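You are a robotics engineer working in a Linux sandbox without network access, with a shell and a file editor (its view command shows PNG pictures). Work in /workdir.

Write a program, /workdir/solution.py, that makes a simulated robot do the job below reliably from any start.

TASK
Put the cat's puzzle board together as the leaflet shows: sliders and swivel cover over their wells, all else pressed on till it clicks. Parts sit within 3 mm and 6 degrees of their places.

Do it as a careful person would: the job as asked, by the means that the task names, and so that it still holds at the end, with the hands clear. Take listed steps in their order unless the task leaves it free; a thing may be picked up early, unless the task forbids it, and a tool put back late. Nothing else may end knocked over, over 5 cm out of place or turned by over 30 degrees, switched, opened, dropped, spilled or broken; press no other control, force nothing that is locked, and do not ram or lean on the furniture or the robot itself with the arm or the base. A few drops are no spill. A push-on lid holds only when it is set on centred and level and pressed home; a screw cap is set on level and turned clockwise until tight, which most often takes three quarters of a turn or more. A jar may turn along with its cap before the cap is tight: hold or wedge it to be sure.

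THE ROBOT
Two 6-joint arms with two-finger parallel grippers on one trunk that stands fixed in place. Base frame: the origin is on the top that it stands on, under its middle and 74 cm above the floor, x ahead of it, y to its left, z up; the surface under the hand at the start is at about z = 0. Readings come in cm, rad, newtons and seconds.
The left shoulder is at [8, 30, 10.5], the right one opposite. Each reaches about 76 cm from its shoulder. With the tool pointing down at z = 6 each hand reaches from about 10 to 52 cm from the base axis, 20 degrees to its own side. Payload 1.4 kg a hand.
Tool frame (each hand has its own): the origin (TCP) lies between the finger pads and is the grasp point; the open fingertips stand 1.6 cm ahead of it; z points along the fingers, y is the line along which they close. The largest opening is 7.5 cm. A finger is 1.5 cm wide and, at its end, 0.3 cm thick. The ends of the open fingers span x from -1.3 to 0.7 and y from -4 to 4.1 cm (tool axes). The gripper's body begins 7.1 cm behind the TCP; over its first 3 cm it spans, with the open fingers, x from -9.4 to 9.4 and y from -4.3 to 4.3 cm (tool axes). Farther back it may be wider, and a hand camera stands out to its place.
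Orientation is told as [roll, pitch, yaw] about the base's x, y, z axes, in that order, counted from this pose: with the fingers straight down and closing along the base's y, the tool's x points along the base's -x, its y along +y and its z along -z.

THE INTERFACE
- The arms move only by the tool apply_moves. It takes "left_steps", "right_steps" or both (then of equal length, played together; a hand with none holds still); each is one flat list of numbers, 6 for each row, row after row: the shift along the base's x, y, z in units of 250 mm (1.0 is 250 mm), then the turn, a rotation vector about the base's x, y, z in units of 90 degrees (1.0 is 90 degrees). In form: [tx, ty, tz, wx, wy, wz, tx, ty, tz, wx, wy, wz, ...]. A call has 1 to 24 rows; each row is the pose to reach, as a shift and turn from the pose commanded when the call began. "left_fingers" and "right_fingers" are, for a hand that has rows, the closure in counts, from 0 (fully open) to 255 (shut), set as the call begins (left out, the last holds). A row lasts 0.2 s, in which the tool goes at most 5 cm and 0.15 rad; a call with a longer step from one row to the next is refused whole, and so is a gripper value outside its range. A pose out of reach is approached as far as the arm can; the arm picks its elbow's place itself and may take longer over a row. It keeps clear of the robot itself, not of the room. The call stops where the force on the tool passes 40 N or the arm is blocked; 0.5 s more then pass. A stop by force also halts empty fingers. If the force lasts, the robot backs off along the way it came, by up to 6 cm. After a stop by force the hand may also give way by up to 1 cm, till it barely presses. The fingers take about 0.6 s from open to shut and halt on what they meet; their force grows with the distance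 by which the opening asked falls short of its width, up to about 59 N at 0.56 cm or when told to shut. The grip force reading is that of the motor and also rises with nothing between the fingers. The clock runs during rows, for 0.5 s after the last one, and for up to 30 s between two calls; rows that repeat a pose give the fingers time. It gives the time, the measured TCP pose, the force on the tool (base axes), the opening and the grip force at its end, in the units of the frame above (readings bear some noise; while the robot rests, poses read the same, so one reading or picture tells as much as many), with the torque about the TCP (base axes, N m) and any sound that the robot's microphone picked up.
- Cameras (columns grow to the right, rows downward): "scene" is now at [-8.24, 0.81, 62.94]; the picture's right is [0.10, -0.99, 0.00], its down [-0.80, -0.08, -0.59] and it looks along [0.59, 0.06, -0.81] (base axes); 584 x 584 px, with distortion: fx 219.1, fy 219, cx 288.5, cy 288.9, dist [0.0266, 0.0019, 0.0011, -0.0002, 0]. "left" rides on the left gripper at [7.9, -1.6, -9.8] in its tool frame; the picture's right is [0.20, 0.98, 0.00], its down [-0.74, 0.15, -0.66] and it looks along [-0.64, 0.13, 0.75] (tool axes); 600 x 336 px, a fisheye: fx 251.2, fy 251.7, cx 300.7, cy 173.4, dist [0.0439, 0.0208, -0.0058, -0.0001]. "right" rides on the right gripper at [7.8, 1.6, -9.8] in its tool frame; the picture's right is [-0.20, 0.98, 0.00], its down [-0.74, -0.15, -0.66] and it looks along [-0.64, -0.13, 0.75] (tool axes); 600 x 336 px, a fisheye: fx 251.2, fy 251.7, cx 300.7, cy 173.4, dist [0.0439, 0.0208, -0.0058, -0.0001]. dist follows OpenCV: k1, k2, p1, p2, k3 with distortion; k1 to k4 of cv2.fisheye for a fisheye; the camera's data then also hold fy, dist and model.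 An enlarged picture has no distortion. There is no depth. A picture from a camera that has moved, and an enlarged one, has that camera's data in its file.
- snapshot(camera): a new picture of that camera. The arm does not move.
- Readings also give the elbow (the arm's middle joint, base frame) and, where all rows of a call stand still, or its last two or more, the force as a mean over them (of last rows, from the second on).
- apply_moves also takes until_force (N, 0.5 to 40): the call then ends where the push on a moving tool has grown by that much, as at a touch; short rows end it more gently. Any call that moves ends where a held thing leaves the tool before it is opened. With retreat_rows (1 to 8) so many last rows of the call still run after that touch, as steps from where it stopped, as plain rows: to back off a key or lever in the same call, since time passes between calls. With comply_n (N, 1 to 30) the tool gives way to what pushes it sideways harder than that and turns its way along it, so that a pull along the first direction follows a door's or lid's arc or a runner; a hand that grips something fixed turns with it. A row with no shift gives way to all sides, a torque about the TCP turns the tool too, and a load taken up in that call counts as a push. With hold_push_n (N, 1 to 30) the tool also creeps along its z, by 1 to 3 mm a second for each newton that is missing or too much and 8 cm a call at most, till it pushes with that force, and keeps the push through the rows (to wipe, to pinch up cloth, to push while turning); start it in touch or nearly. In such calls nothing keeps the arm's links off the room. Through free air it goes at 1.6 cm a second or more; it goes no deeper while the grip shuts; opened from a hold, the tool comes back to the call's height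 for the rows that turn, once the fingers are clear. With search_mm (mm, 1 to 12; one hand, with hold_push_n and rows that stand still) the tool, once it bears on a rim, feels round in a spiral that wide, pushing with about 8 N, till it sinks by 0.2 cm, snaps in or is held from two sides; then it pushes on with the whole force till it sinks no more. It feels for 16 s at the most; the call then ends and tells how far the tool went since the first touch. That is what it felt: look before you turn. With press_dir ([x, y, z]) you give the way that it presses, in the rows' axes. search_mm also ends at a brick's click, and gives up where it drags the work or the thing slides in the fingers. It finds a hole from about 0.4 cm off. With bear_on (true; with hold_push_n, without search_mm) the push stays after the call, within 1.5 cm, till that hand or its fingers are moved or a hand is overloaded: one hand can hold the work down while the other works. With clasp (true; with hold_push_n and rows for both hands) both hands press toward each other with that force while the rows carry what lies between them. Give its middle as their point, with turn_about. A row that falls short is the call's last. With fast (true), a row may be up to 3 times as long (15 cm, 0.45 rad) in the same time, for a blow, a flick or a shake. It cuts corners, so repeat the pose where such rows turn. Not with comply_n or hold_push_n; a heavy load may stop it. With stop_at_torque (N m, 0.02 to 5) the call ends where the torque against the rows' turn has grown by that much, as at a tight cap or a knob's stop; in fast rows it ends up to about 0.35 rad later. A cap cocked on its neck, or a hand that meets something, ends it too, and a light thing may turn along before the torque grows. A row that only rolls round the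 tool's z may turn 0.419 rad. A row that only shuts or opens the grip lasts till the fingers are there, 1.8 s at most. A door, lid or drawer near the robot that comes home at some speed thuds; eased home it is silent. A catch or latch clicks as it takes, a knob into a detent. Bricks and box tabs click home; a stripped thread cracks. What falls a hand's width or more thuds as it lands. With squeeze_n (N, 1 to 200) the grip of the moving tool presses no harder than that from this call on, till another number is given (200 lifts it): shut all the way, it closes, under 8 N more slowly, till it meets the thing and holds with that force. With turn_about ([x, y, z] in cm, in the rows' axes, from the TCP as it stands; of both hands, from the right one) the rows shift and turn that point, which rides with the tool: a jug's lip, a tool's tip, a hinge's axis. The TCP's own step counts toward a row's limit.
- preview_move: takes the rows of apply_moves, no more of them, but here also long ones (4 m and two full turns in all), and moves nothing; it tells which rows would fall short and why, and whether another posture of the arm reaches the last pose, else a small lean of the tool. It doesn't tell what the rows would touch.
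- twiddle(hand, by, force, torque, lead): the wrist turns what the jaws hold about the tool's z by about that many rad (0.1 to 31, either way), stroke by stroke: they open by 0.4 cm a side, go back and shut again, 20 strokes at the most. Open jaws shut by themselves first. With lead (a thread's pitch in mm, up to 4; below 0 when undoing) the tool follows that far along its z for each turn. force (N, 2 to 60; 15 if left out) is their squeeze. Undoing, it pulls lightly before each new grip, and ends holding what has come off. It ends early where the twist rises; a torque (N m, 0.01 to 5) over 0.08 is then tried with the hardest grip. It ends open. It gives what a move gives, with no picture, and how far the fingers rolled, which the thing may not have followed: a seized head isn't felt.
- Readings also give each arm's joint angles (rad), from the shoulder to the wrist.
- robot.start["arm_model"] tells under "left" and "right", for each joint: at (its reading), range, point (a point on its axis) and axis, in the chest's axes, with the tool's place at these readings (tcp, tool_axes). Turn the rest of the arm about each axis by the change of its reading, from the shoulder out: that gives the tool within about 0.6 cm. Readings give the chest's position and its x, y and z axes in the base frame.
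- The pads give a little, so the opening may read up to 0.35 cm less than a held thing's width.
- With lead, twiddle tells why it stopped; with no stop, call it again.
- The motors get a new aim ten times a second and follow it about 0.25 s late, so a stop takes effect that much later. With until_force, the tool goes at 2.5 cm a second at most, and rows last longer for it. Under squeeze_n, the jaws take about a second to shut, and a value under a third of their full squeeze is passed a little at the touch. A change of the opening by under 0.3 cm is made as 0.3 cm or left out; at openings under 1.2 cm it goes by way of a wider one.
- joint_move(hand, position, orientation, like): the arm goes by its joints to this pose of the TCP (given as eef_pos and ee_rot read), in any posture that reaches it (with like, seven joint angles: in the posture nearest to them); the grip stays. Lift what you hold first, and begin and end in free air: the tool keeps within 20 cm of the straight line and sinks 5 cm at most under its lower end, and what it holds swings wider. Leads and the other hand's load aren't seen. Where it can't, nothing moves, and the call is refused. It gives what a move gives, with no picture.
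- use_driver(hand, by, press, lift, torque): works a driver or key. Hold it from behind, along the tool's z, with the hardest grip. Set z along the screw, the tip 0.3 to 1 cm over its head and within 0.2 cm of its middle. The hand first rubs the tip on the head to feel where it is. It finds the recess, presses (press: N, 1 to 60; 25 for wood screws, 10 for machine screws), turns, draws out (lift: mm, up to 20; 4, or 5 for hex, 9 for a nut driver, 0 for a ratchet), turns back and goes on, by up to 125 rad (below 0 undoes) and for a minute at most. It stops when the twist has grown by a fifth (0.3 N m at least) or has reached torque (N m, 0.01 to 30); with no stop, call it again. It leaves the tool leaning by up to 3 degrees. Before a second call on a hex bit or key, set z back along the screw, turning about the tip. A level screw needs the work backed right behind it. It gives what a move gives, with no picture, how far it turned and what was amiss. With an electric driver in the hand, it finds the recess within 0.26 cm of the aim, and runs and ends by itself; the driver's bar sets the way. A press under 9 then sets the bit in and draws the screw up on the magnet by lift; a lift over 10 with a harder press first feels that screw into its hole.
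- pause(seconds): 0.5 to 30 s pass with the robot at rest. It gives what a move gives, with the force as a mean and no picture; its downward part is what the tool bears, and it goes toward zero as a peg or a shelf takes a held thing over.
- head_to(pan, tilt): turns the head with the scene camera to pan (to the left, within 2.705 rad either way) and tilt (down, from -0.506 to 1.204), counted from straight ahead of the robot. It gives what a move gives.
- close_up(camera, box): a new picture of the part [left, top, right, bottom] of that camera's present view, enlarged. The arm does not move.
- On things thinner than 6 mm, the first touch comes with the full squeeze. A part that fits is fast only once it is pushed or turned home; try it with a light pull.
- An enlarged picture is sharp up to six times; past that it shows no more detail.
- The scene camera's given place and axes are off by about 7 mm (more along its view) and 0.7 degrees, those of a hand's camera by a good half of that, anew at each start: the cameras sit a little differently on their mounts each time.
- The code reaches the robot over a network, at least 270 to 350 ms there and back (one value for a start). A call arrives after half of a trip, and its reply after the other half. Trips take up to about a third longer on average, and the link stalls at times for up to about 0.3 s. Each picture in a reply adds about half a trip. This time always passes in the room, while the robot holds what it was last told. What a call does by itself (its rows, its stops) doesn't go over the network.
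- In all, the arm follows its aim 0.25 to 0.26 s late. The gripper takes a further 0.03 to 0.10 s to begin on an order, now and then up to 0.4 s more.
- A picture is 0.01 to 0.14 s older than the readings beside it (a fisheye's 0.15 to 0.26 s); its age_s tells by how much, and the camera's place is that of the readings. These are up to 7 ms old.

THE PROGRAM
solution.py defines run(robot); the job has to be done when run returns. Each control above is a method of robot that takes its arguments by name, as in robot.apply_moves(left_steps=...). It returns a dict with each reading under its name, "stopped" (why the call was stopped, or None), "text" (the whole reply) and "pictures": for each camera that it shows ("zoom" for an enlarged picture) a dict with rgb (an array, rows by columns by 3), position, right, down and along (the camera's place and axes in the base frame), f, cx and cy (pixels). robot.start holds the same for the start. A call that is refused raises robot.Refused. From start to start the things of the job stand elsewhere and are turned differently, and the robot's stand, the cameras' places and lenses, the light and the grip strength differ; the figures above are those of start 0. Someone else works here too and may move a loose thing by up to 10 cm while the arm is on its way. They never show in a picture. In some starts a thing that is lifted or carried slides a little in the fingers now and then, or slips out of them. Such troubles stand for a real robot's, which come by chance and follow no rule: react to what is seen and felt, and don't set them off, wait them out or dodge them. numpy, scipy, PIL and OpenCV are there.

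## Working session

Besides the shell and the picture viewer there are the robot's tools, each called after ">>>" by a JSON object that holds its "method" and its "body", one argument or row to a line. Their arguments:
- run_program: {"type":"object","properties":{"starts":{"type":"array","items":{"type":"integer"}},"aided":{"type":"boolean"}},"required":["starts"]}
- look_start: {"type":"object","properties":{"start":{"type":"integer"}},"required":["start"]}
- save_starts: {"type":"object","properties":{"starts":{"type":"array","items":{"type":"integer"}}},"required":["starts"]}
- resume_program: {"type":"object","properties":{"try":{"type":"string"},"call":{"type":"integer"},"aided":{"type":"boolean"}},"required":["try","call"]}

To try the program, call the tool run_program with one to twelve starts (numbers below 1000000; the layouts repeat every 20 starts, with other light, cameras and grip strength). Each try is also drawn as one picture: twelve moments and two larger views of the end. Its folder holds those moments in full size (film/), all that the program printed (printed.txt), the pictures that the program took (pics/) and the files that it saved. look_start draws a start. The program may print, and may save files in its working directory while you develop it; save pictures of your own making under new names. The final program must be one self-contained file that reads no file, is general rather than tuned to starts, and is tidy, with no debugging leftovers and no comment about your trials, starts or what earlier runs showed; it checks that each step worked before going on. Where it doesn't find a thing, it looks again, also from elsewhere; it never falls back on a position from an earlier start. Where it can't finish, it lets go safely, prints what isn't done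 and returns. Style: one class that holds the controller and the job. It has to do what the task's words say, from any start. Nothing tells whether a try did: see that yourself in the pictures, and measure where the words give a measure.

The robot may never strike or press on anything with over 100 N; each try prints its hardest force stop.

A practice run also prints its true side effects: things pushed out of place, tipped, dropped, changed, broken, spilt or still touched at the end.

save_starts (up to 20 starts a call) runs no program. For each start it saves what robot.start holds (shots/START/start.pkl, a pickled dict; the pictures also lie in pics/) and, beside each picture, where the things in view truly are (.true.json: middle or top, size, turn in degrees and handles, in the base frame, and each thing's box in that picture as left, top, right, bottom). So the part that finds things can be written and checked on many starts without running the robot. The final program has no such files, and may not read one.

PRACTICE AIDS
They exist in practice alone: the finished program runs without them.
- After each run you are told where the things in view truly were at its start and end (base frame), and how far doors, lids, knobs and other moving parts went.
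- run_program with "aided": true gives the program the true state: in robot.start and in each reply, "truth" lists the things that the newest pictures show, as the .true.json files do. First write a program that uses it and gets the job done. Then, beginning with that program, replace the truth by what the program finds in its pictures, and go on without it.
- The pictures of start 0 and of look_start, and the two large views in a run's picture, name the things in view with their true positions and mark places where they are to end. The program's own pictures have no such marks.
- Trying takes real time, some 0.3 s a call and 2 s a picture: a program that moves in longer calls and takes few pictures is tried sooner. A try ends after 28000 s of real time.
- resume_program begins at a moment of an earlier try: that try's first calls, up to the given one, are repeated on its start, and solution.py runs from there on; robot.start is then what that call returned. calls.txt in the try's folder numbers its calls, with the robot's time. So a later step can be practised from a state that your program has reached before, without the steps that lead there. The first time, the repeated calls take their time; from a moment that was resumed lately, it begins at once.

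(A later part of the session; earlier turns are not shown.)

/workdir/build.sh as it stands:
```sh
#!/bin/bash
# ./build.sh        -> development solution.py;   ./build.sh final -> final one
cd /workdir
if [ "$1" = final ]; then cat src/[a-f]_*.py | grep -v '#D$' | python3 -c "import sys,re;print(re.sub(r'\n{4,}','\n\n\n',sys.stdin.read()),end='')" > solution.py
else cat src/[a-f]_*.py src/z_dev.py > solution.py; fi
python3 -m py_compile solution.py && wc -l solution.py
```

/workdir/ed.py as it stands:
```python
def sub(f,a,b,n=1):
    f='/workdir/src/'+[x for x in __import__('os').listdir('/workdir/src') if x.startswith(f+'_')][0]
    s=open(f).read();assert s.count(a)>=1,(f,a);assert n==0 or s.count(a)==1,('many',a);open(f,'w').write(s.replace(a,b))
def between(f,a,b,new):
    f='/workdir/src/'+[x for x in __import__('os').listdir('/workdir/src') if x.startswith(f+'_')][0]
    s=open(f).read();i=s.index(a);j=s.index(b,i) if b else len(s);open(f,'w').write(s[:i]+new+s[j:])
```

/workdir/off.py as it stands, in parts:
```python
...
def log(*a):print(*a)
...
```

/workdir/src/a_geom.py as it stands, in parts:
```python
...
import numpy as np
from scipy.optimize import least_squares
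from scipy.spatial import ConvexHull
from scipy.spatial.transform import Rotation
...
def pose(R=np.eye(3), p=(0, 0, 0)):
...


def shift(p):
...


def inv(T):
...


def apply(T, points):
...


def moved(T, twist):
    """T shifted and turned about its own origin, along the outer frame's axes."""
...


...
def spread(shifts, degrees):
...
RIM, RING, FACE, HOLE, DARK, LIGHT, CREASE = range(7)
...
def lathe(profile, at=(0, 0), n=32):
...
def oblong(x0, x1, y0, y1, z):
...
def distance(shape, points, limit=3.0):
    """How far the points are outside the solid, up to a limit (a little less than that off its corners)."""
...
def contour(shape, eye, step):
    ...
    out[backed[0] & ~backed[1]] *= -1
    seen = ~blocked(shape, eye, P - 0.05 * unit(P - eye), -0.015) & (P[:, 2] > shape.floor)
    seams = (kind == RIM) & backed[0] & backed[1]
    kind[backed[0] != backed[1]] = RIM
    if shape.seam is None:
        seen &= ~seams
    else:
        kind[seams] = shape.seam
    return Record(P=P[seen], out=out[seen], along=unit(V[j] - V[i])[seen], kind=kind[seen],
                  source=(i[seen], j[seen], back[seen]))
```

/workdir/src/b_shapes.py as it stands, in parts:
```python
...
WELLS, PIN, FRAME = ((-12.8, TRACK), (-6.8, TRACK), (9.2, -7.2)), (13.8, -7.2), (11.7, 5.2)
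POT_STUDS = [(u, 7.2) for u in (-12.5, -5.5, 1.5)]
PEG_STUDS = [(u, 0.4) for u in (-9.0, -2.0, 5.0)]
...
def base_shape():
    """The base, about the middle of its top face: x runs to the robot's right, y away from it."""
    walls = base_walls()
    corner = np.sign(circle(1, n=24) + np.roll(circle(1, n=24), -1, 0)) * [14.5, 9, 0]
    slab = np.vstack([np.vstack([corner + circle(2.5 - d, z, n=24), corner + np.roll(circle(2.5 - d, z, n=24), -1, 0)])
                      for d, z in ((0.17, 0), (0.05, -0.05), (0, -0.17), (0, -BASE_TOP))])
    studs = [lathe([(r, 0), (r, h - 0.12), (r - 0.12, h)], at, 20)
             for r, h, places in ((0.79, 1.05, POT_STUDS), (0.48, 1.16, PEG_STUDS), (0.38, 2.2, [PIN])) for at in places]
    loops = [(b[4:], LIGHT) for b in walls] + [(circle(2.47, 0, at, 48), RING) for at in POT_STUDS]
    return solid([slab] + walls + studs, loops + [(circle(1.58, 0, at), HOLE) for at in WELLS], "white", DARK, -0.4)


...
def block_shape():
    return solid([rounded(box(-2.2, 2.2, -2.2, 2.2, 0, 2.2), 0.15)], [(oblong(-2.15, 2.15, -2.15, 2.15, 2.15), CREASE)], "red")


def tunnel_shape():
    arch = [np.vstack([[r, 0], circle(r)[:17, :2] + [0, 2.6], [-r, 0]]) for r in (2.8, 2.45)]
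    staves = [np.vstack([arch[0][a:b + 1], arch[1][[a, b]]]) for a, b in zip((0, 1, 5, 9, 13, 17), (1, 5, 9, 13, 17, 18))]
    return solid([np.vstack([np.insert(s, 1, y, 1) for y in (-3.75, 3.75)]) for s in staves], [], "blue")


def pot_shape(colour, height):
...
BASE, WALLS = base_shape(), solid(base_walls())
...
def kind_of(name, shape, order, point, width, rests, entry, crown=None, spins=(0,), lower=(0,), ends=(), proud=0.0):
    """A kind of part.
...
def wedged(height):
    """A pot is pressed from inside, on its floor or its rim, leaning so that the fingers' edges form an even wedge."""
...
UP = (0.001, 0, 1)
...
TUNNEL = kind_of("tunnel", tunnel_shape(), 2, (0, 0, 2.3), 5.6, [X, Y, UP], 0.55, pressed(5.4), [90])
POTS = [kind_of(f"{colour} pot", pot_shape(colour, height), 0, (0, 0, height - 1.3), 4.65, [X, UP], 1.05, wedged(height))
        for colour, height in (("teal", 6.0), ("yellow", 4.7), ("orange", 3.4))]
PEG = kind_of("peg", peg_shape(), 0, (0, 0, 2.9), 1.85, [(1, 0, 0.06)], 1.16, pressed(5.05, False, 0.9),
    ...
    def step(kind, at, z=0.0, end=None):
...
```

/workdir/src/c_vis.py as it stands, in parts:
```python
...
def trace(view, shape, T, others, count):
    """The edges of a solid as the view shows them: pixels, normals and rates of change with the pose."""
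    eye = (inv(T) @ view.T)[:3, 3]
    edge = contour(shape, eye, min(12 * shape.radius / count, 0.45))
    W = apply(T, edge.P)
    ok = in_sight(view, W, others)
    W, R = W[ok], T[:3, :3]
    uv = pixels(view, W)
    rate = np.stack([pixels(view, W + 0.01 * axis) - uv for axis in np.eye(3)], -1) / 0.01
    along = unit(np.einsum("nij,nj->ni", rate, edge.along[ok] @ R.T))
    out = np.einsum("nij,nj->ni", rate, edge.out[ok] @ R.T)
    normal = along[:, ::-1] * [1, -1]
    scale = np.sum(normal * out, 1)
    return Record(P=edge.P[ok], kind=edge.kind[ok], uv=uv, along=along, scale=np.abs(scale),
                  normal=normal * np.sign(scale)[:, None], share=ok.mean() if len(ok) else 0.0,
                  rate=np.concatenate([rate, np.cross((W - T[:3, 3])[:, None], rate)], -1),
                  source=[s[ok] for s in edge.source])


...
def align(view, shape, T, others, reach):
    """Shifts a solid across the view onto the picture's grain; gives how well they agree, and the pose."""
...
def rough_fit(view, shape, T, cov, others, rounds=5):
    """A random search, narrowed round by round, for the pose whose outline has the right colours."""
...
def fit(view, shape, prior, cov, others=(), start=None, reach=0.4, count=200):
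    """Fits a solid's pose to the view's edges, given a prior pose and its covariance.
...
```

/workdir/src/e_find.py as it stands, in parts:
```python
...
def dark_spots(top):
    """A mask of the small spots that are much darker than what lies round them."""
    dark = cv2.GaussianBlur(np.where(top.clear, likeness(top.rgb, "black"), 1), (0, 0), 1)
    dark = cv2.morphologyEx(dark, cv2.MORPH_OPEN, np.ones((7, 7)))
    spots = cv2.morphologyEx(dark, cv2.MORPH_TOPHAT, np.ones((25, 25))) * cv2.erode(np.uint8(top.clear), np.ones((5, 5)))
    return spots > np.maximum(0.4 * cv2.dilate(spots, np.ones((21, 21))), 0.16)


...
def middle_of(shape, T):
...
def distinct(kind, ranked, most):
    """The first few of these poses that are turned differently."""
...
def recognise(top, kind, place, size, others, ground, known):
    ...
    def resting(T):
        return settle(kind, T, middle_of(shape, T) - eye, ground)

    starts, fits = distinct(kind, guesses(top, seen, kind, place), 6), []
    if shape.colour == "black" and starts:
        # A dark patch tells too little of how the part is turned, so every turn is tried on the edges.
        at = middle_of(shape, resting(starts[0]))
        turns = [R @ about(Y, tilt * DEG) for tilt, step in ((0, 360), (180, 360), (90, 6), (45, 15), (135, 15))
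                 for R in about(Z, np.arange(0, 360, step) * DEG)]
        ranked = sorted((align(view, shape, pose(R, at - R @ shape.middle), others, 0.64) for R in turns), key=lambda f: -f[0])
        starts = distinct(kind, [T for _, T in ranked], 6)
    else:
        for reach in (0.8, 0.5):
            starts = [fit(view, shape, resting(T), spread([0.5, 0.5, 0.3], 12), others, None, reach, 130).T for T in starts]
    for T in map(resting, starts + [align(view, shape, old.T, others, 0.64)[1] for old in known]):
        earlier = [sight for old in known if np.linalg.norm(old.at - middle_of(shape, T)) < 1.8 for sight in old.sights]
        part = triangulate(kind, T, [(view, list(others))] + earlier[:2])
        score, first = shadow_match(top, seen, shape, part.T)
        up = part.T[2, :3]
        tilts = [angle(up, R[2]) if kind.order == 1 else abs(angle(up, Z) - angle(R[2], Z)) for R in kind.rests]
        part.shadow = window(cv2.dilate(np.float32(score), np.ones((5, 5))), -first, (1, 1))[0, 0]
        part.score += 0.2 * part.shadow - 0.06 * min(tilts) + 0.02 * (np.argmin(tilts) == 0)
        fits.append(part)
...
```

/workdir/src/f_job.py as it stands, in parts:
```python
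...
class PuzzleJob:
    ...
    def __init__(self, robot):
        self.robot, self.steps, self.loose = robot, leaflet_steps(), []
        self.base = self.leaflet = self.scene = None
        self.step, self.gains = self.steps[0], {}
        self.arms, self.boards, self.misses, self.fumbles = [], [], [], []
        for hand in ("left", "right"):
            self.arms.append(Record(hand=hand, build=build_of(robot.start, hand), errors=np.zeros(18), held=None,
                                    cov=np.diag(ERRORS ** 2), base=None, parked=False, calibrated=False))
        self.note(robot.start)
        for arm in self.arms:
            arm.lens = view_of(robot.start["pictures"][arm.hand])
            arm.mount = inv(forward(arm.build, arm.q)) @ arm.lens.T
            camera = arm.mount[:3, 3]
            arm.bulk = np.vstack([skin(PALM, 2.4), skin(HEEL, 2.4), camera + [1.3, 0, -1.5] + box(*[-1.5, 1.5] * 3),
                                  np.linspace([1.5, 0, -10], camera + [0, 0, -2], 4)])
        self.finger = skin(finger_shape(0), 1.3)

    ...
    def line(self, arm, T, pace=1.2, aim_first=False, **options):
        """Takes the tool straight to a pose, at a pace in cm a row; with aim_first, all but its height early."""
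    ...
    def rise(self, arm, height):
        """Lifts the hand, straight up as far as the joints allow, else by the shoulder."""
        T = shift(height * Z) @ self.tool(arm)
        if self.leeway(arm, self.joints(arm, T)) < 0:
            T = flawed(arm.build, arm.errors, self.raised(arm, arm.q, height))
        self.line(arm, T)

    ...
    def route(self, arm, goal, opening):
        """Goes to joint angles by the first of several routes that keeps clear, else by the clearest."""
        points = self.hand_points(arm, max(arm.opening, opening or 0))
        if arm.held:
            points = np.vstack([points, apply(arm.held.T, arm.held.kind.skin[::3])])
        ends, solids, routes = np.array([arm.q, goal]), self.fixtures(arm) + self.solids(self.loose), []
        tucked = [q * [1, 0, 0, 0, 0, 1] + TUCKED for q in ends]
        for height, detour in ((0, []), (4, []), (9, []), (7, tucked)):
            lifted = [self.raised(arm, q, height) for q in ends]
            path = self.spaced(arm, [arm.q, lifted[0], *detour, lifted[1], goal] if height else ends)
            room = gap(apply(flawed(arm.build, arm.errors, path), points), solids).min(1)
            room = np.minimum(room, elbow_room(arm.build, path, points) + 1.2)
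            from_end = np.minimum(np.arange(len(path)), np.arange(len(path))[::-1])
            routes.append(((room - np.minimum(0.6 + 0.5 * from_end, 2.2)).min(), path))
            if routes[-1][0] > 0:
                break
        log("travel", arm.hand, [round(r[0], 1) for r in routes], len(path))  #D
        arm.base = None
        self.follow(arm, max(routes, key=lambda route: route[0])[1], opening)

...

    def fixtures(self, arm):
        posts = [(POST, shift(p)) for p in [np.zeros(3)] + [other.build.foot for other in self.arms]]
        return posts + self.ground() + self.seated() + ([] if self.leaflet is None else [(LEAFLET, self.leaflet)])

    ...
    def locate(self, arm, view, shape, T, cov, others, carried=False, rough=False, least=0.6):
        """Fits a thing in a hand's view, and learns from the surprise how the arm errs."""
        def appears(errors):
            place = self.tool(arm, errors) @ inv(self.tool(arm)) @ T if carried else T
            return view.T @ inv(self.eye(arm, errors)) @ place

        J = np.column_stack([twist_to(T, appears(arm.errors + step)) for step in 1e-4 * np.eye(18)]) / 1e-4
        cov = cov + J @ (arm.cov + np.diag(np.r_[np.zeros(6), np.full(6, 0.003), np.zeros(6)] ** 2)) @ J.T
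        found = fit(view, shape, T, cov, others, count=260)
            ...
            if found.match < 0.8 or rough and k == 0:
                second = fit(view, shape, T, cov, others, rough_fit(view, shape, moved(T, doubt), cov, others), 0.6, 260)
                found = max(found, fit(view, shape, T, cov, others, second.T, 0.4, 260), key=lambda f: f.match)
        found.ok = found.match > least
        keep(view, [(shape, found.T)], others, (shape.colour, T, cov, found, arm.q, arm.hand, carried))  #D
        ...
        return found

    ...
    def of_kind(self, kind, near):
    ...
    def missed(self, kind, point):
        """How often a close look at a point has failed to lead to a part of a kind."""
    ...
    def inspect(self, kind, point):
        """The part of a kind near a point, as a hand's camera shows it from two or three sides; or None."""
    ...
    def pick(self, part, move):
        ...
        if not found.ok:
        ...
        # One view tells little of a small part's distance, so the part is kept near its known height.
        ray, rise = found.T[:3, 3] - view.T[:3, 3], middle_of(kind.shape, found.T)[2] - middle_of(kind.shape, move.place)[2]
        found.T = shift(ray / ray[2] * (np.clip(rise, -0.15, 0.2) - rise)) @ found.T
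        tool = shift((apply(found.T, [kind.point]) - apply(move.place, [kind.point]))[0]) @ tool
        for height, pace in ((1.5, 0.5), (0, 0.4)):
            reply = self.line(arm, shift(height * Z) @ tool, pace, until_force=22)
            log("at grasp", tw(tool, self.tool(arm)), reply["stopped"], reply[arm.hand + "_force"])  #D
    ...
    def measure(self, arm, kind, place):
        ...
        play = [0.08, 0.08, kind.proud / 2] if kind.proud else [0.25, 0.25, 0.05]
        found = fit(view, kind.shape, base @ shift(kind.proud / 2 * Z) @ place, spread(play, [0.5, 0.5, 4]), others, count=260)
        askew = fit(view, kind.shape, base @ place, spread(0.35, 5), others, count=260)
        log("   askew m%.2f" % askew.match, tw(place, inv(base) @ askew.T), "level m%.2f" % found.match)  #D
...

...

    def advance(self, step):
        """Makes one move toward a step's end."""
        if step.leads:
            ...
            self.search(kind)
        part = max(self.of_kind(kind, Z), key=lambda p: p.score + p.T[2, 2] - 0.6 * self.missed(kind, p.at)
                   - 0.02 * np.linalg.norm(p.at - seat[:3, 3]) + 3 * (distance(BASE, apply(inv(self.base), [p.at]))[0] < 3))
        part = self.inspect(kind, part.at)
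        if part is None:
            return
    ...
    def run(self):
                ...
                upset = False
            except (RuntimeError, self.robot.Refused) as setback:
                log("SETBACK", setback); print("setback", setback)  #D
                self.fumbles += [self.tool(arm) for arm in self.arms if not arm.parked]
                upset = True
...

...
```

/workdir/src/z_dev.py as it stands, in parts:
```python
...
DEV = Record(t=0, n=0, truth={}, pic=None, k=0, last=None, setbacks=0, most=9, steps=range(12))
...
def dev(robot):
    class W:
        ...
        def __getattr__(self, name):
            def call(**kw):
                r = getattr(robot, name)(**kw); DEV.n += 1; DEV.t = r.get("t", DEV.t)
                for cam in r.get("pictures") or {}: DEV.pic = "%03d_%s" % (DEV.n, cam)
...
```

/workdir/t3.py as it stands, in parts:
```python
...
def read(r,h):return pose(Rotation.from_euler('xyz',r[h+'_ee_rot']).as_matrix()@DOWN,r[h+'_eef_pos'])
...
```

```bash
cd /workdir && cp -r src src_020 && cat > e.py <<'E'
from ed import *
sub('a', "from scipy.optimize import least_squares\n", "")
sub('a', """kind=kind[seen],
                  source=(i[seen], j[seen], back[seen]))""", "kind=kind[seen])")
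sub('c', """edge.source])""", "edge.source])")
sub('c', """rate)], -1),
                  source=[s[ok] for s in edge.source])""", "rate)], -1))")
sub('b', """    studs = [lathe([(r, 0), (r, h - 0.12), (r - 0.12, h)], at, 20)
             for r, h, places in ((0.79, 1.05, POT_STUDS), (0.48, 1.16, PEG_STUDS), (0.38, 2.2, [PIN])) for at in places]
""", """    sizes = (0.79, 1.05, POT_STUDS), (0.48, 1.16, PEG_STUDS), (0.38, 2.2, [PIN])
    studs = [lathe([(r, 0), (r, h - 0.12), (r - 0.12, h)], at, 20) for r, h, places in sizes for at in places]
""")
sub('b', """0.15)], [(oblong(-2.15, 2.15, -2.15, 2.15, 2.15), CREASE)], "red")""", """0.15)],
                 [(oblong(-2.15, 2.15, -2.15, 2.15, 2.15), CREASE)], "red")""")
sub('b', """    staves = [np.vstack([arch[0][a:b + 1], arch[1][[a, b]]]) for a, b in zip((0, 1, 5, 9, 13, 17), (1, 5, 9, 13, 17, 18))]
""", """    cuts = 0, 1, 5, 9, 13, 17, 18
    staves = [np.vstack([arch[0][a:b + 1], arch[1][[a, b]]]) for a, b in zip(cuts, cuts[1:])]
""")
sub('b', """POTS = [kind_of(f"{colour} pot", pot_shape(colour, height), 0, (0, 0, height - 1.3), 4.65, [X, UP], 1.05, wedged(height))
        for colour, height in""", """POTS = [kind_of(f"{colour} pot", pot_shape(colour, tall), 0, (0, 0, tall - 1.3), 4.65, [X, UP], 1.05, wedged(tall))
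        for colour, tall in""")
sub('e', """    spots = cv2.morphologyEx(dark, cv2.MORPH_TOPHAT, np.ones((25, 25))) * cv2.erode(np.uint8(top.clear), np.ones((5, 5)))
""", """    spots = cv2.morphologyEx(dark, cv2.MORPH_TOPHAT, np.ones((25, 25)))
    spots *= cv2.erode(np.uint8(top.clear), np.ones((5, 5)))
""")
sub('e', """        ranked = sorted((align(view, shape, pose(R, at - R @ shape.middle), others, 0.64) for R in turns), key=lambda f: -f[0])
        starts = distinct(kind, [T for _, T in ranked], 6)
""", """        aligned = [align(view, shape, pose(R, at - R @ shape.middle), others, 0.64) for R in turns]
        starts = distinct(kind, [T for _, T in sorted(aligned, key=lambda f: -f[0])], 6)
""")
sub('e', """        for reach in (0.8, 0.5):
            starts = [fit(view, shape, resting(T), spread([0.5, 0.5, 0.3], 12), others, None, reach, 130).T for T in starts]
""", """        cov = spread([0.5, 0.5, 0.3], 12)
        for reach in (0.8, 0.5):
            starts = [fit(view, shape, resting(T), cov, others, None, reach, 130).T for T in starts]
""")
sub('f', """                second = fit(view, shape, T, cov, others, rough_fit(view, shape, moved(T, doubt), cov, others), 0.6, 260)
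                found = max(found, fit(view, shape, T, cov, others, second.T, 0.4, 260), key=lambda f: f.match)
""", """                start = rough_fit(view, shape, moved(T, doubt), cov, others)
                start = fit(view, shape, T, cov, others, start, 0.6, 260).T
                found = max(found, fit(view, shape, T, cov, others, start, 0.4, 260), key=lambda f: f.match)
""")
sub('f', """        ray, rise = found.T[:3, 3] - view.T[:3, 3], middle_of(kind.shape, found.T)[2] - middle_of(kind.shape, move.place)[2]
""", """        ray = found.T[:3, 3] - view.T[:3, 3]
        rise = middle_of(kind.shape, found.T)[2] - middle_of(kind.shape, move.place)[2]
""")
sub('f', """        found = fit(view, kind.shape, base @ shift(kind.proud / 2 * Z) @ place, spread(play, [0.5, 0.5, 4]), others, count=260)
""", """        level = base @ shift(kind.proud / 2 * Z) @ place
        found = fit(view, kind.shape, level, spread(play, [0.5, 0.5, 4]), others, count=260)
""")
sub('f', """        part = max(self.of_kind(kind, Z), key=lambda p: p.score + p.T[2, 2] - 0.6 * self.missed(kind, p.at)
                   - 0.02 * np.linalg.norm(p.at - seat[:3, 3]) + 3 * (distance(BASE, apply(inv(self.base), [p.at]))[0] < 3))
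        part = self.inspect(kind, part.at)
""", """        part = self.inspect(kind, max(self.of_kind(kind, Z), key=lambda part: self.appeal(part, seat)).at)
""")
sub('f', """    def advance(self, step):
""", """    def appeal(self, part, seat):
        \"\"\"How good a choice a part is for a seat: best one on the base, then one well seen, upright and near.\"\"\"
        on_base = distance(BASE, apply(inv(self.base), [part.at]))[0] < 3
        return (3 * on_base + part.score + part.T[2, 2] - 0.6 * self.missed(part.kind, part.at)
                - 0.02 * np.linalg.norm(part.at - seat[:3, 3]))

    def advance(self, step):
""")
sub('f', "def fixtures(self, arm):", "def fixtures(self):")
sub('f', "self.fixtures(arm)", "self.fixtures()", 0)
sub('f', "for other in self.arms]]", "for arm in self.arms]]")
sub('f', "[other.build.foot for arm", "[arm.build.foot for arm")
sub('f', "reply = self.line(", "self.line(", 0)
s=open('src/f_job.py').read().split('\n')
s=[l.replace('reply[','DEV.reply[') if l.endswith('#D') else l for l in s]
open('src/f_job.py','w').write('\n'.join(s))
sub('z', "DEV.n += 1;", "DEV.n += 1; DEV.reply = r;")
sub('f', "except (RuntimeError, self.robot.Refused) as setback:", "except self.setbacks as setback:", 0)
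sub('f', """        self.step, self.gains = self.steps[0], {}
""", """        self.setbacks = RuntimeError, ValueError, IndexError, cv2.error, robot.Refused
        self.step, self.gains = self.steps[0], {}
""")
sub('f', """                log("SETBACK", setback); print("setback", setback)  #D
""", """                print(f"{self.step.kind.name}: {setback}")
                import traceback; log("SETBACK", setback, "" if isinstance(setback, RuntimeError) else traceback.format_exc())  #D
""")
E
python3 e.py && for f in src/[a-f]_*.py; do awk -v f=$f 'length>120 && !/#D$/ {print f":"NR": "$0}' $f; done; grep -n "reply" src/f_job.py | grep -v '#D$'; ./build.sh; cat off.py | head -40
```

```text
36:    def note(self, reply):
38:            R = Rotation.from_euler("xyz", reply[arm.hand + "_ee_rot"]).as_matrix() @ DOWN
39:            arm.q = inverse(arm.build, pose(R, reply[arm.hand + "_eef_pos"]))
40:            arm.opening = reply[arm.hand + "_gripper_width"]
41:        return reply
43:    def listen(self, reply):
44:        heard = " ".join(line for line in reply["text"].splitlines() if line.startswith("heard"))
46:        return reply
60:        reply = self.note(self.listen(self.robot.apply_moves(**options)))
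64:        return reply
72:            reply = self.send(arm, rows, opening, fast=bool((steps > [4.9, 0.148]).any()))
73:            if reply["stopped"]:
74:                raise RuntimeError(f"the {arm.hand} arm was stopped: {reply['stopped']}")
98:            reply = self.send(arm, np.outer([0.25, 0.5, 0.75, 1, 1], aim - before))
100:            if reply["stopped"]:
1950 solution.py
# offline: survey on recorded pictures with a kinematic stand-in, then plans
import sys,os,glob,pickle,time
exec(open('/workdir/solution.py').read())
def data(s):return pickle.load(open(glob.glob(f'/workdir/runs/00[78]_start{s}/data.pkl')[0],'rb'))
class Fake:
    def __init__(s,d):
        s.start,s.d,s.k=d[0],d,0;s.r=dict(d[0],stopped=None)
    def apply_moves(s,**kw):
        for h in('left','right'):
            if h+'_steps' in kw:
                rows=np.reshape(kw[h+'_steps'],(-1,6))*ROW_UNITS;assert len(rows)<=24
                T=moved(pose(Rotation.from_euler('xyz',s.r[h+'_ee_rot']).as_matrix()@DOWN,s.r[h+'_eef_pos']),rows[-1])
                s.r[h+'_eef_pos']=T[:3,3];s.r[h+'_ee_rot']=Rotation.from_matrix(T[:3,:3]@DOWN).as_euler('xyz')
        return s.r
    def snapshot(s,camera):s.k=0;return s.d[2][0]
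    def close_up(s,camera,box):s.k+=1;DEV.last=s.d[2][s.k]['truth'];DEV.truth.update({t['name']:t for t in DEV.last});return s.d[2][s.k]
keep=lambda *a:0
def log(*a):print(*a)
if __name__=='__main__':
  for s in map(int,sys.argv[1:]):
    j=PuzzleJob(Fake(data(s)));t=time.time();j.survey();print('time',time.time()-t)
    for st in j.steps:
        for p in j.of_kind(st.kind,Z)[:1]:
            t=time.time();j.plan(p,j.base@st.seat);print('   %.1fs'%(time.time()-t));j.loose=[x for x in j.loose if x is not p]
        st.done=True
```

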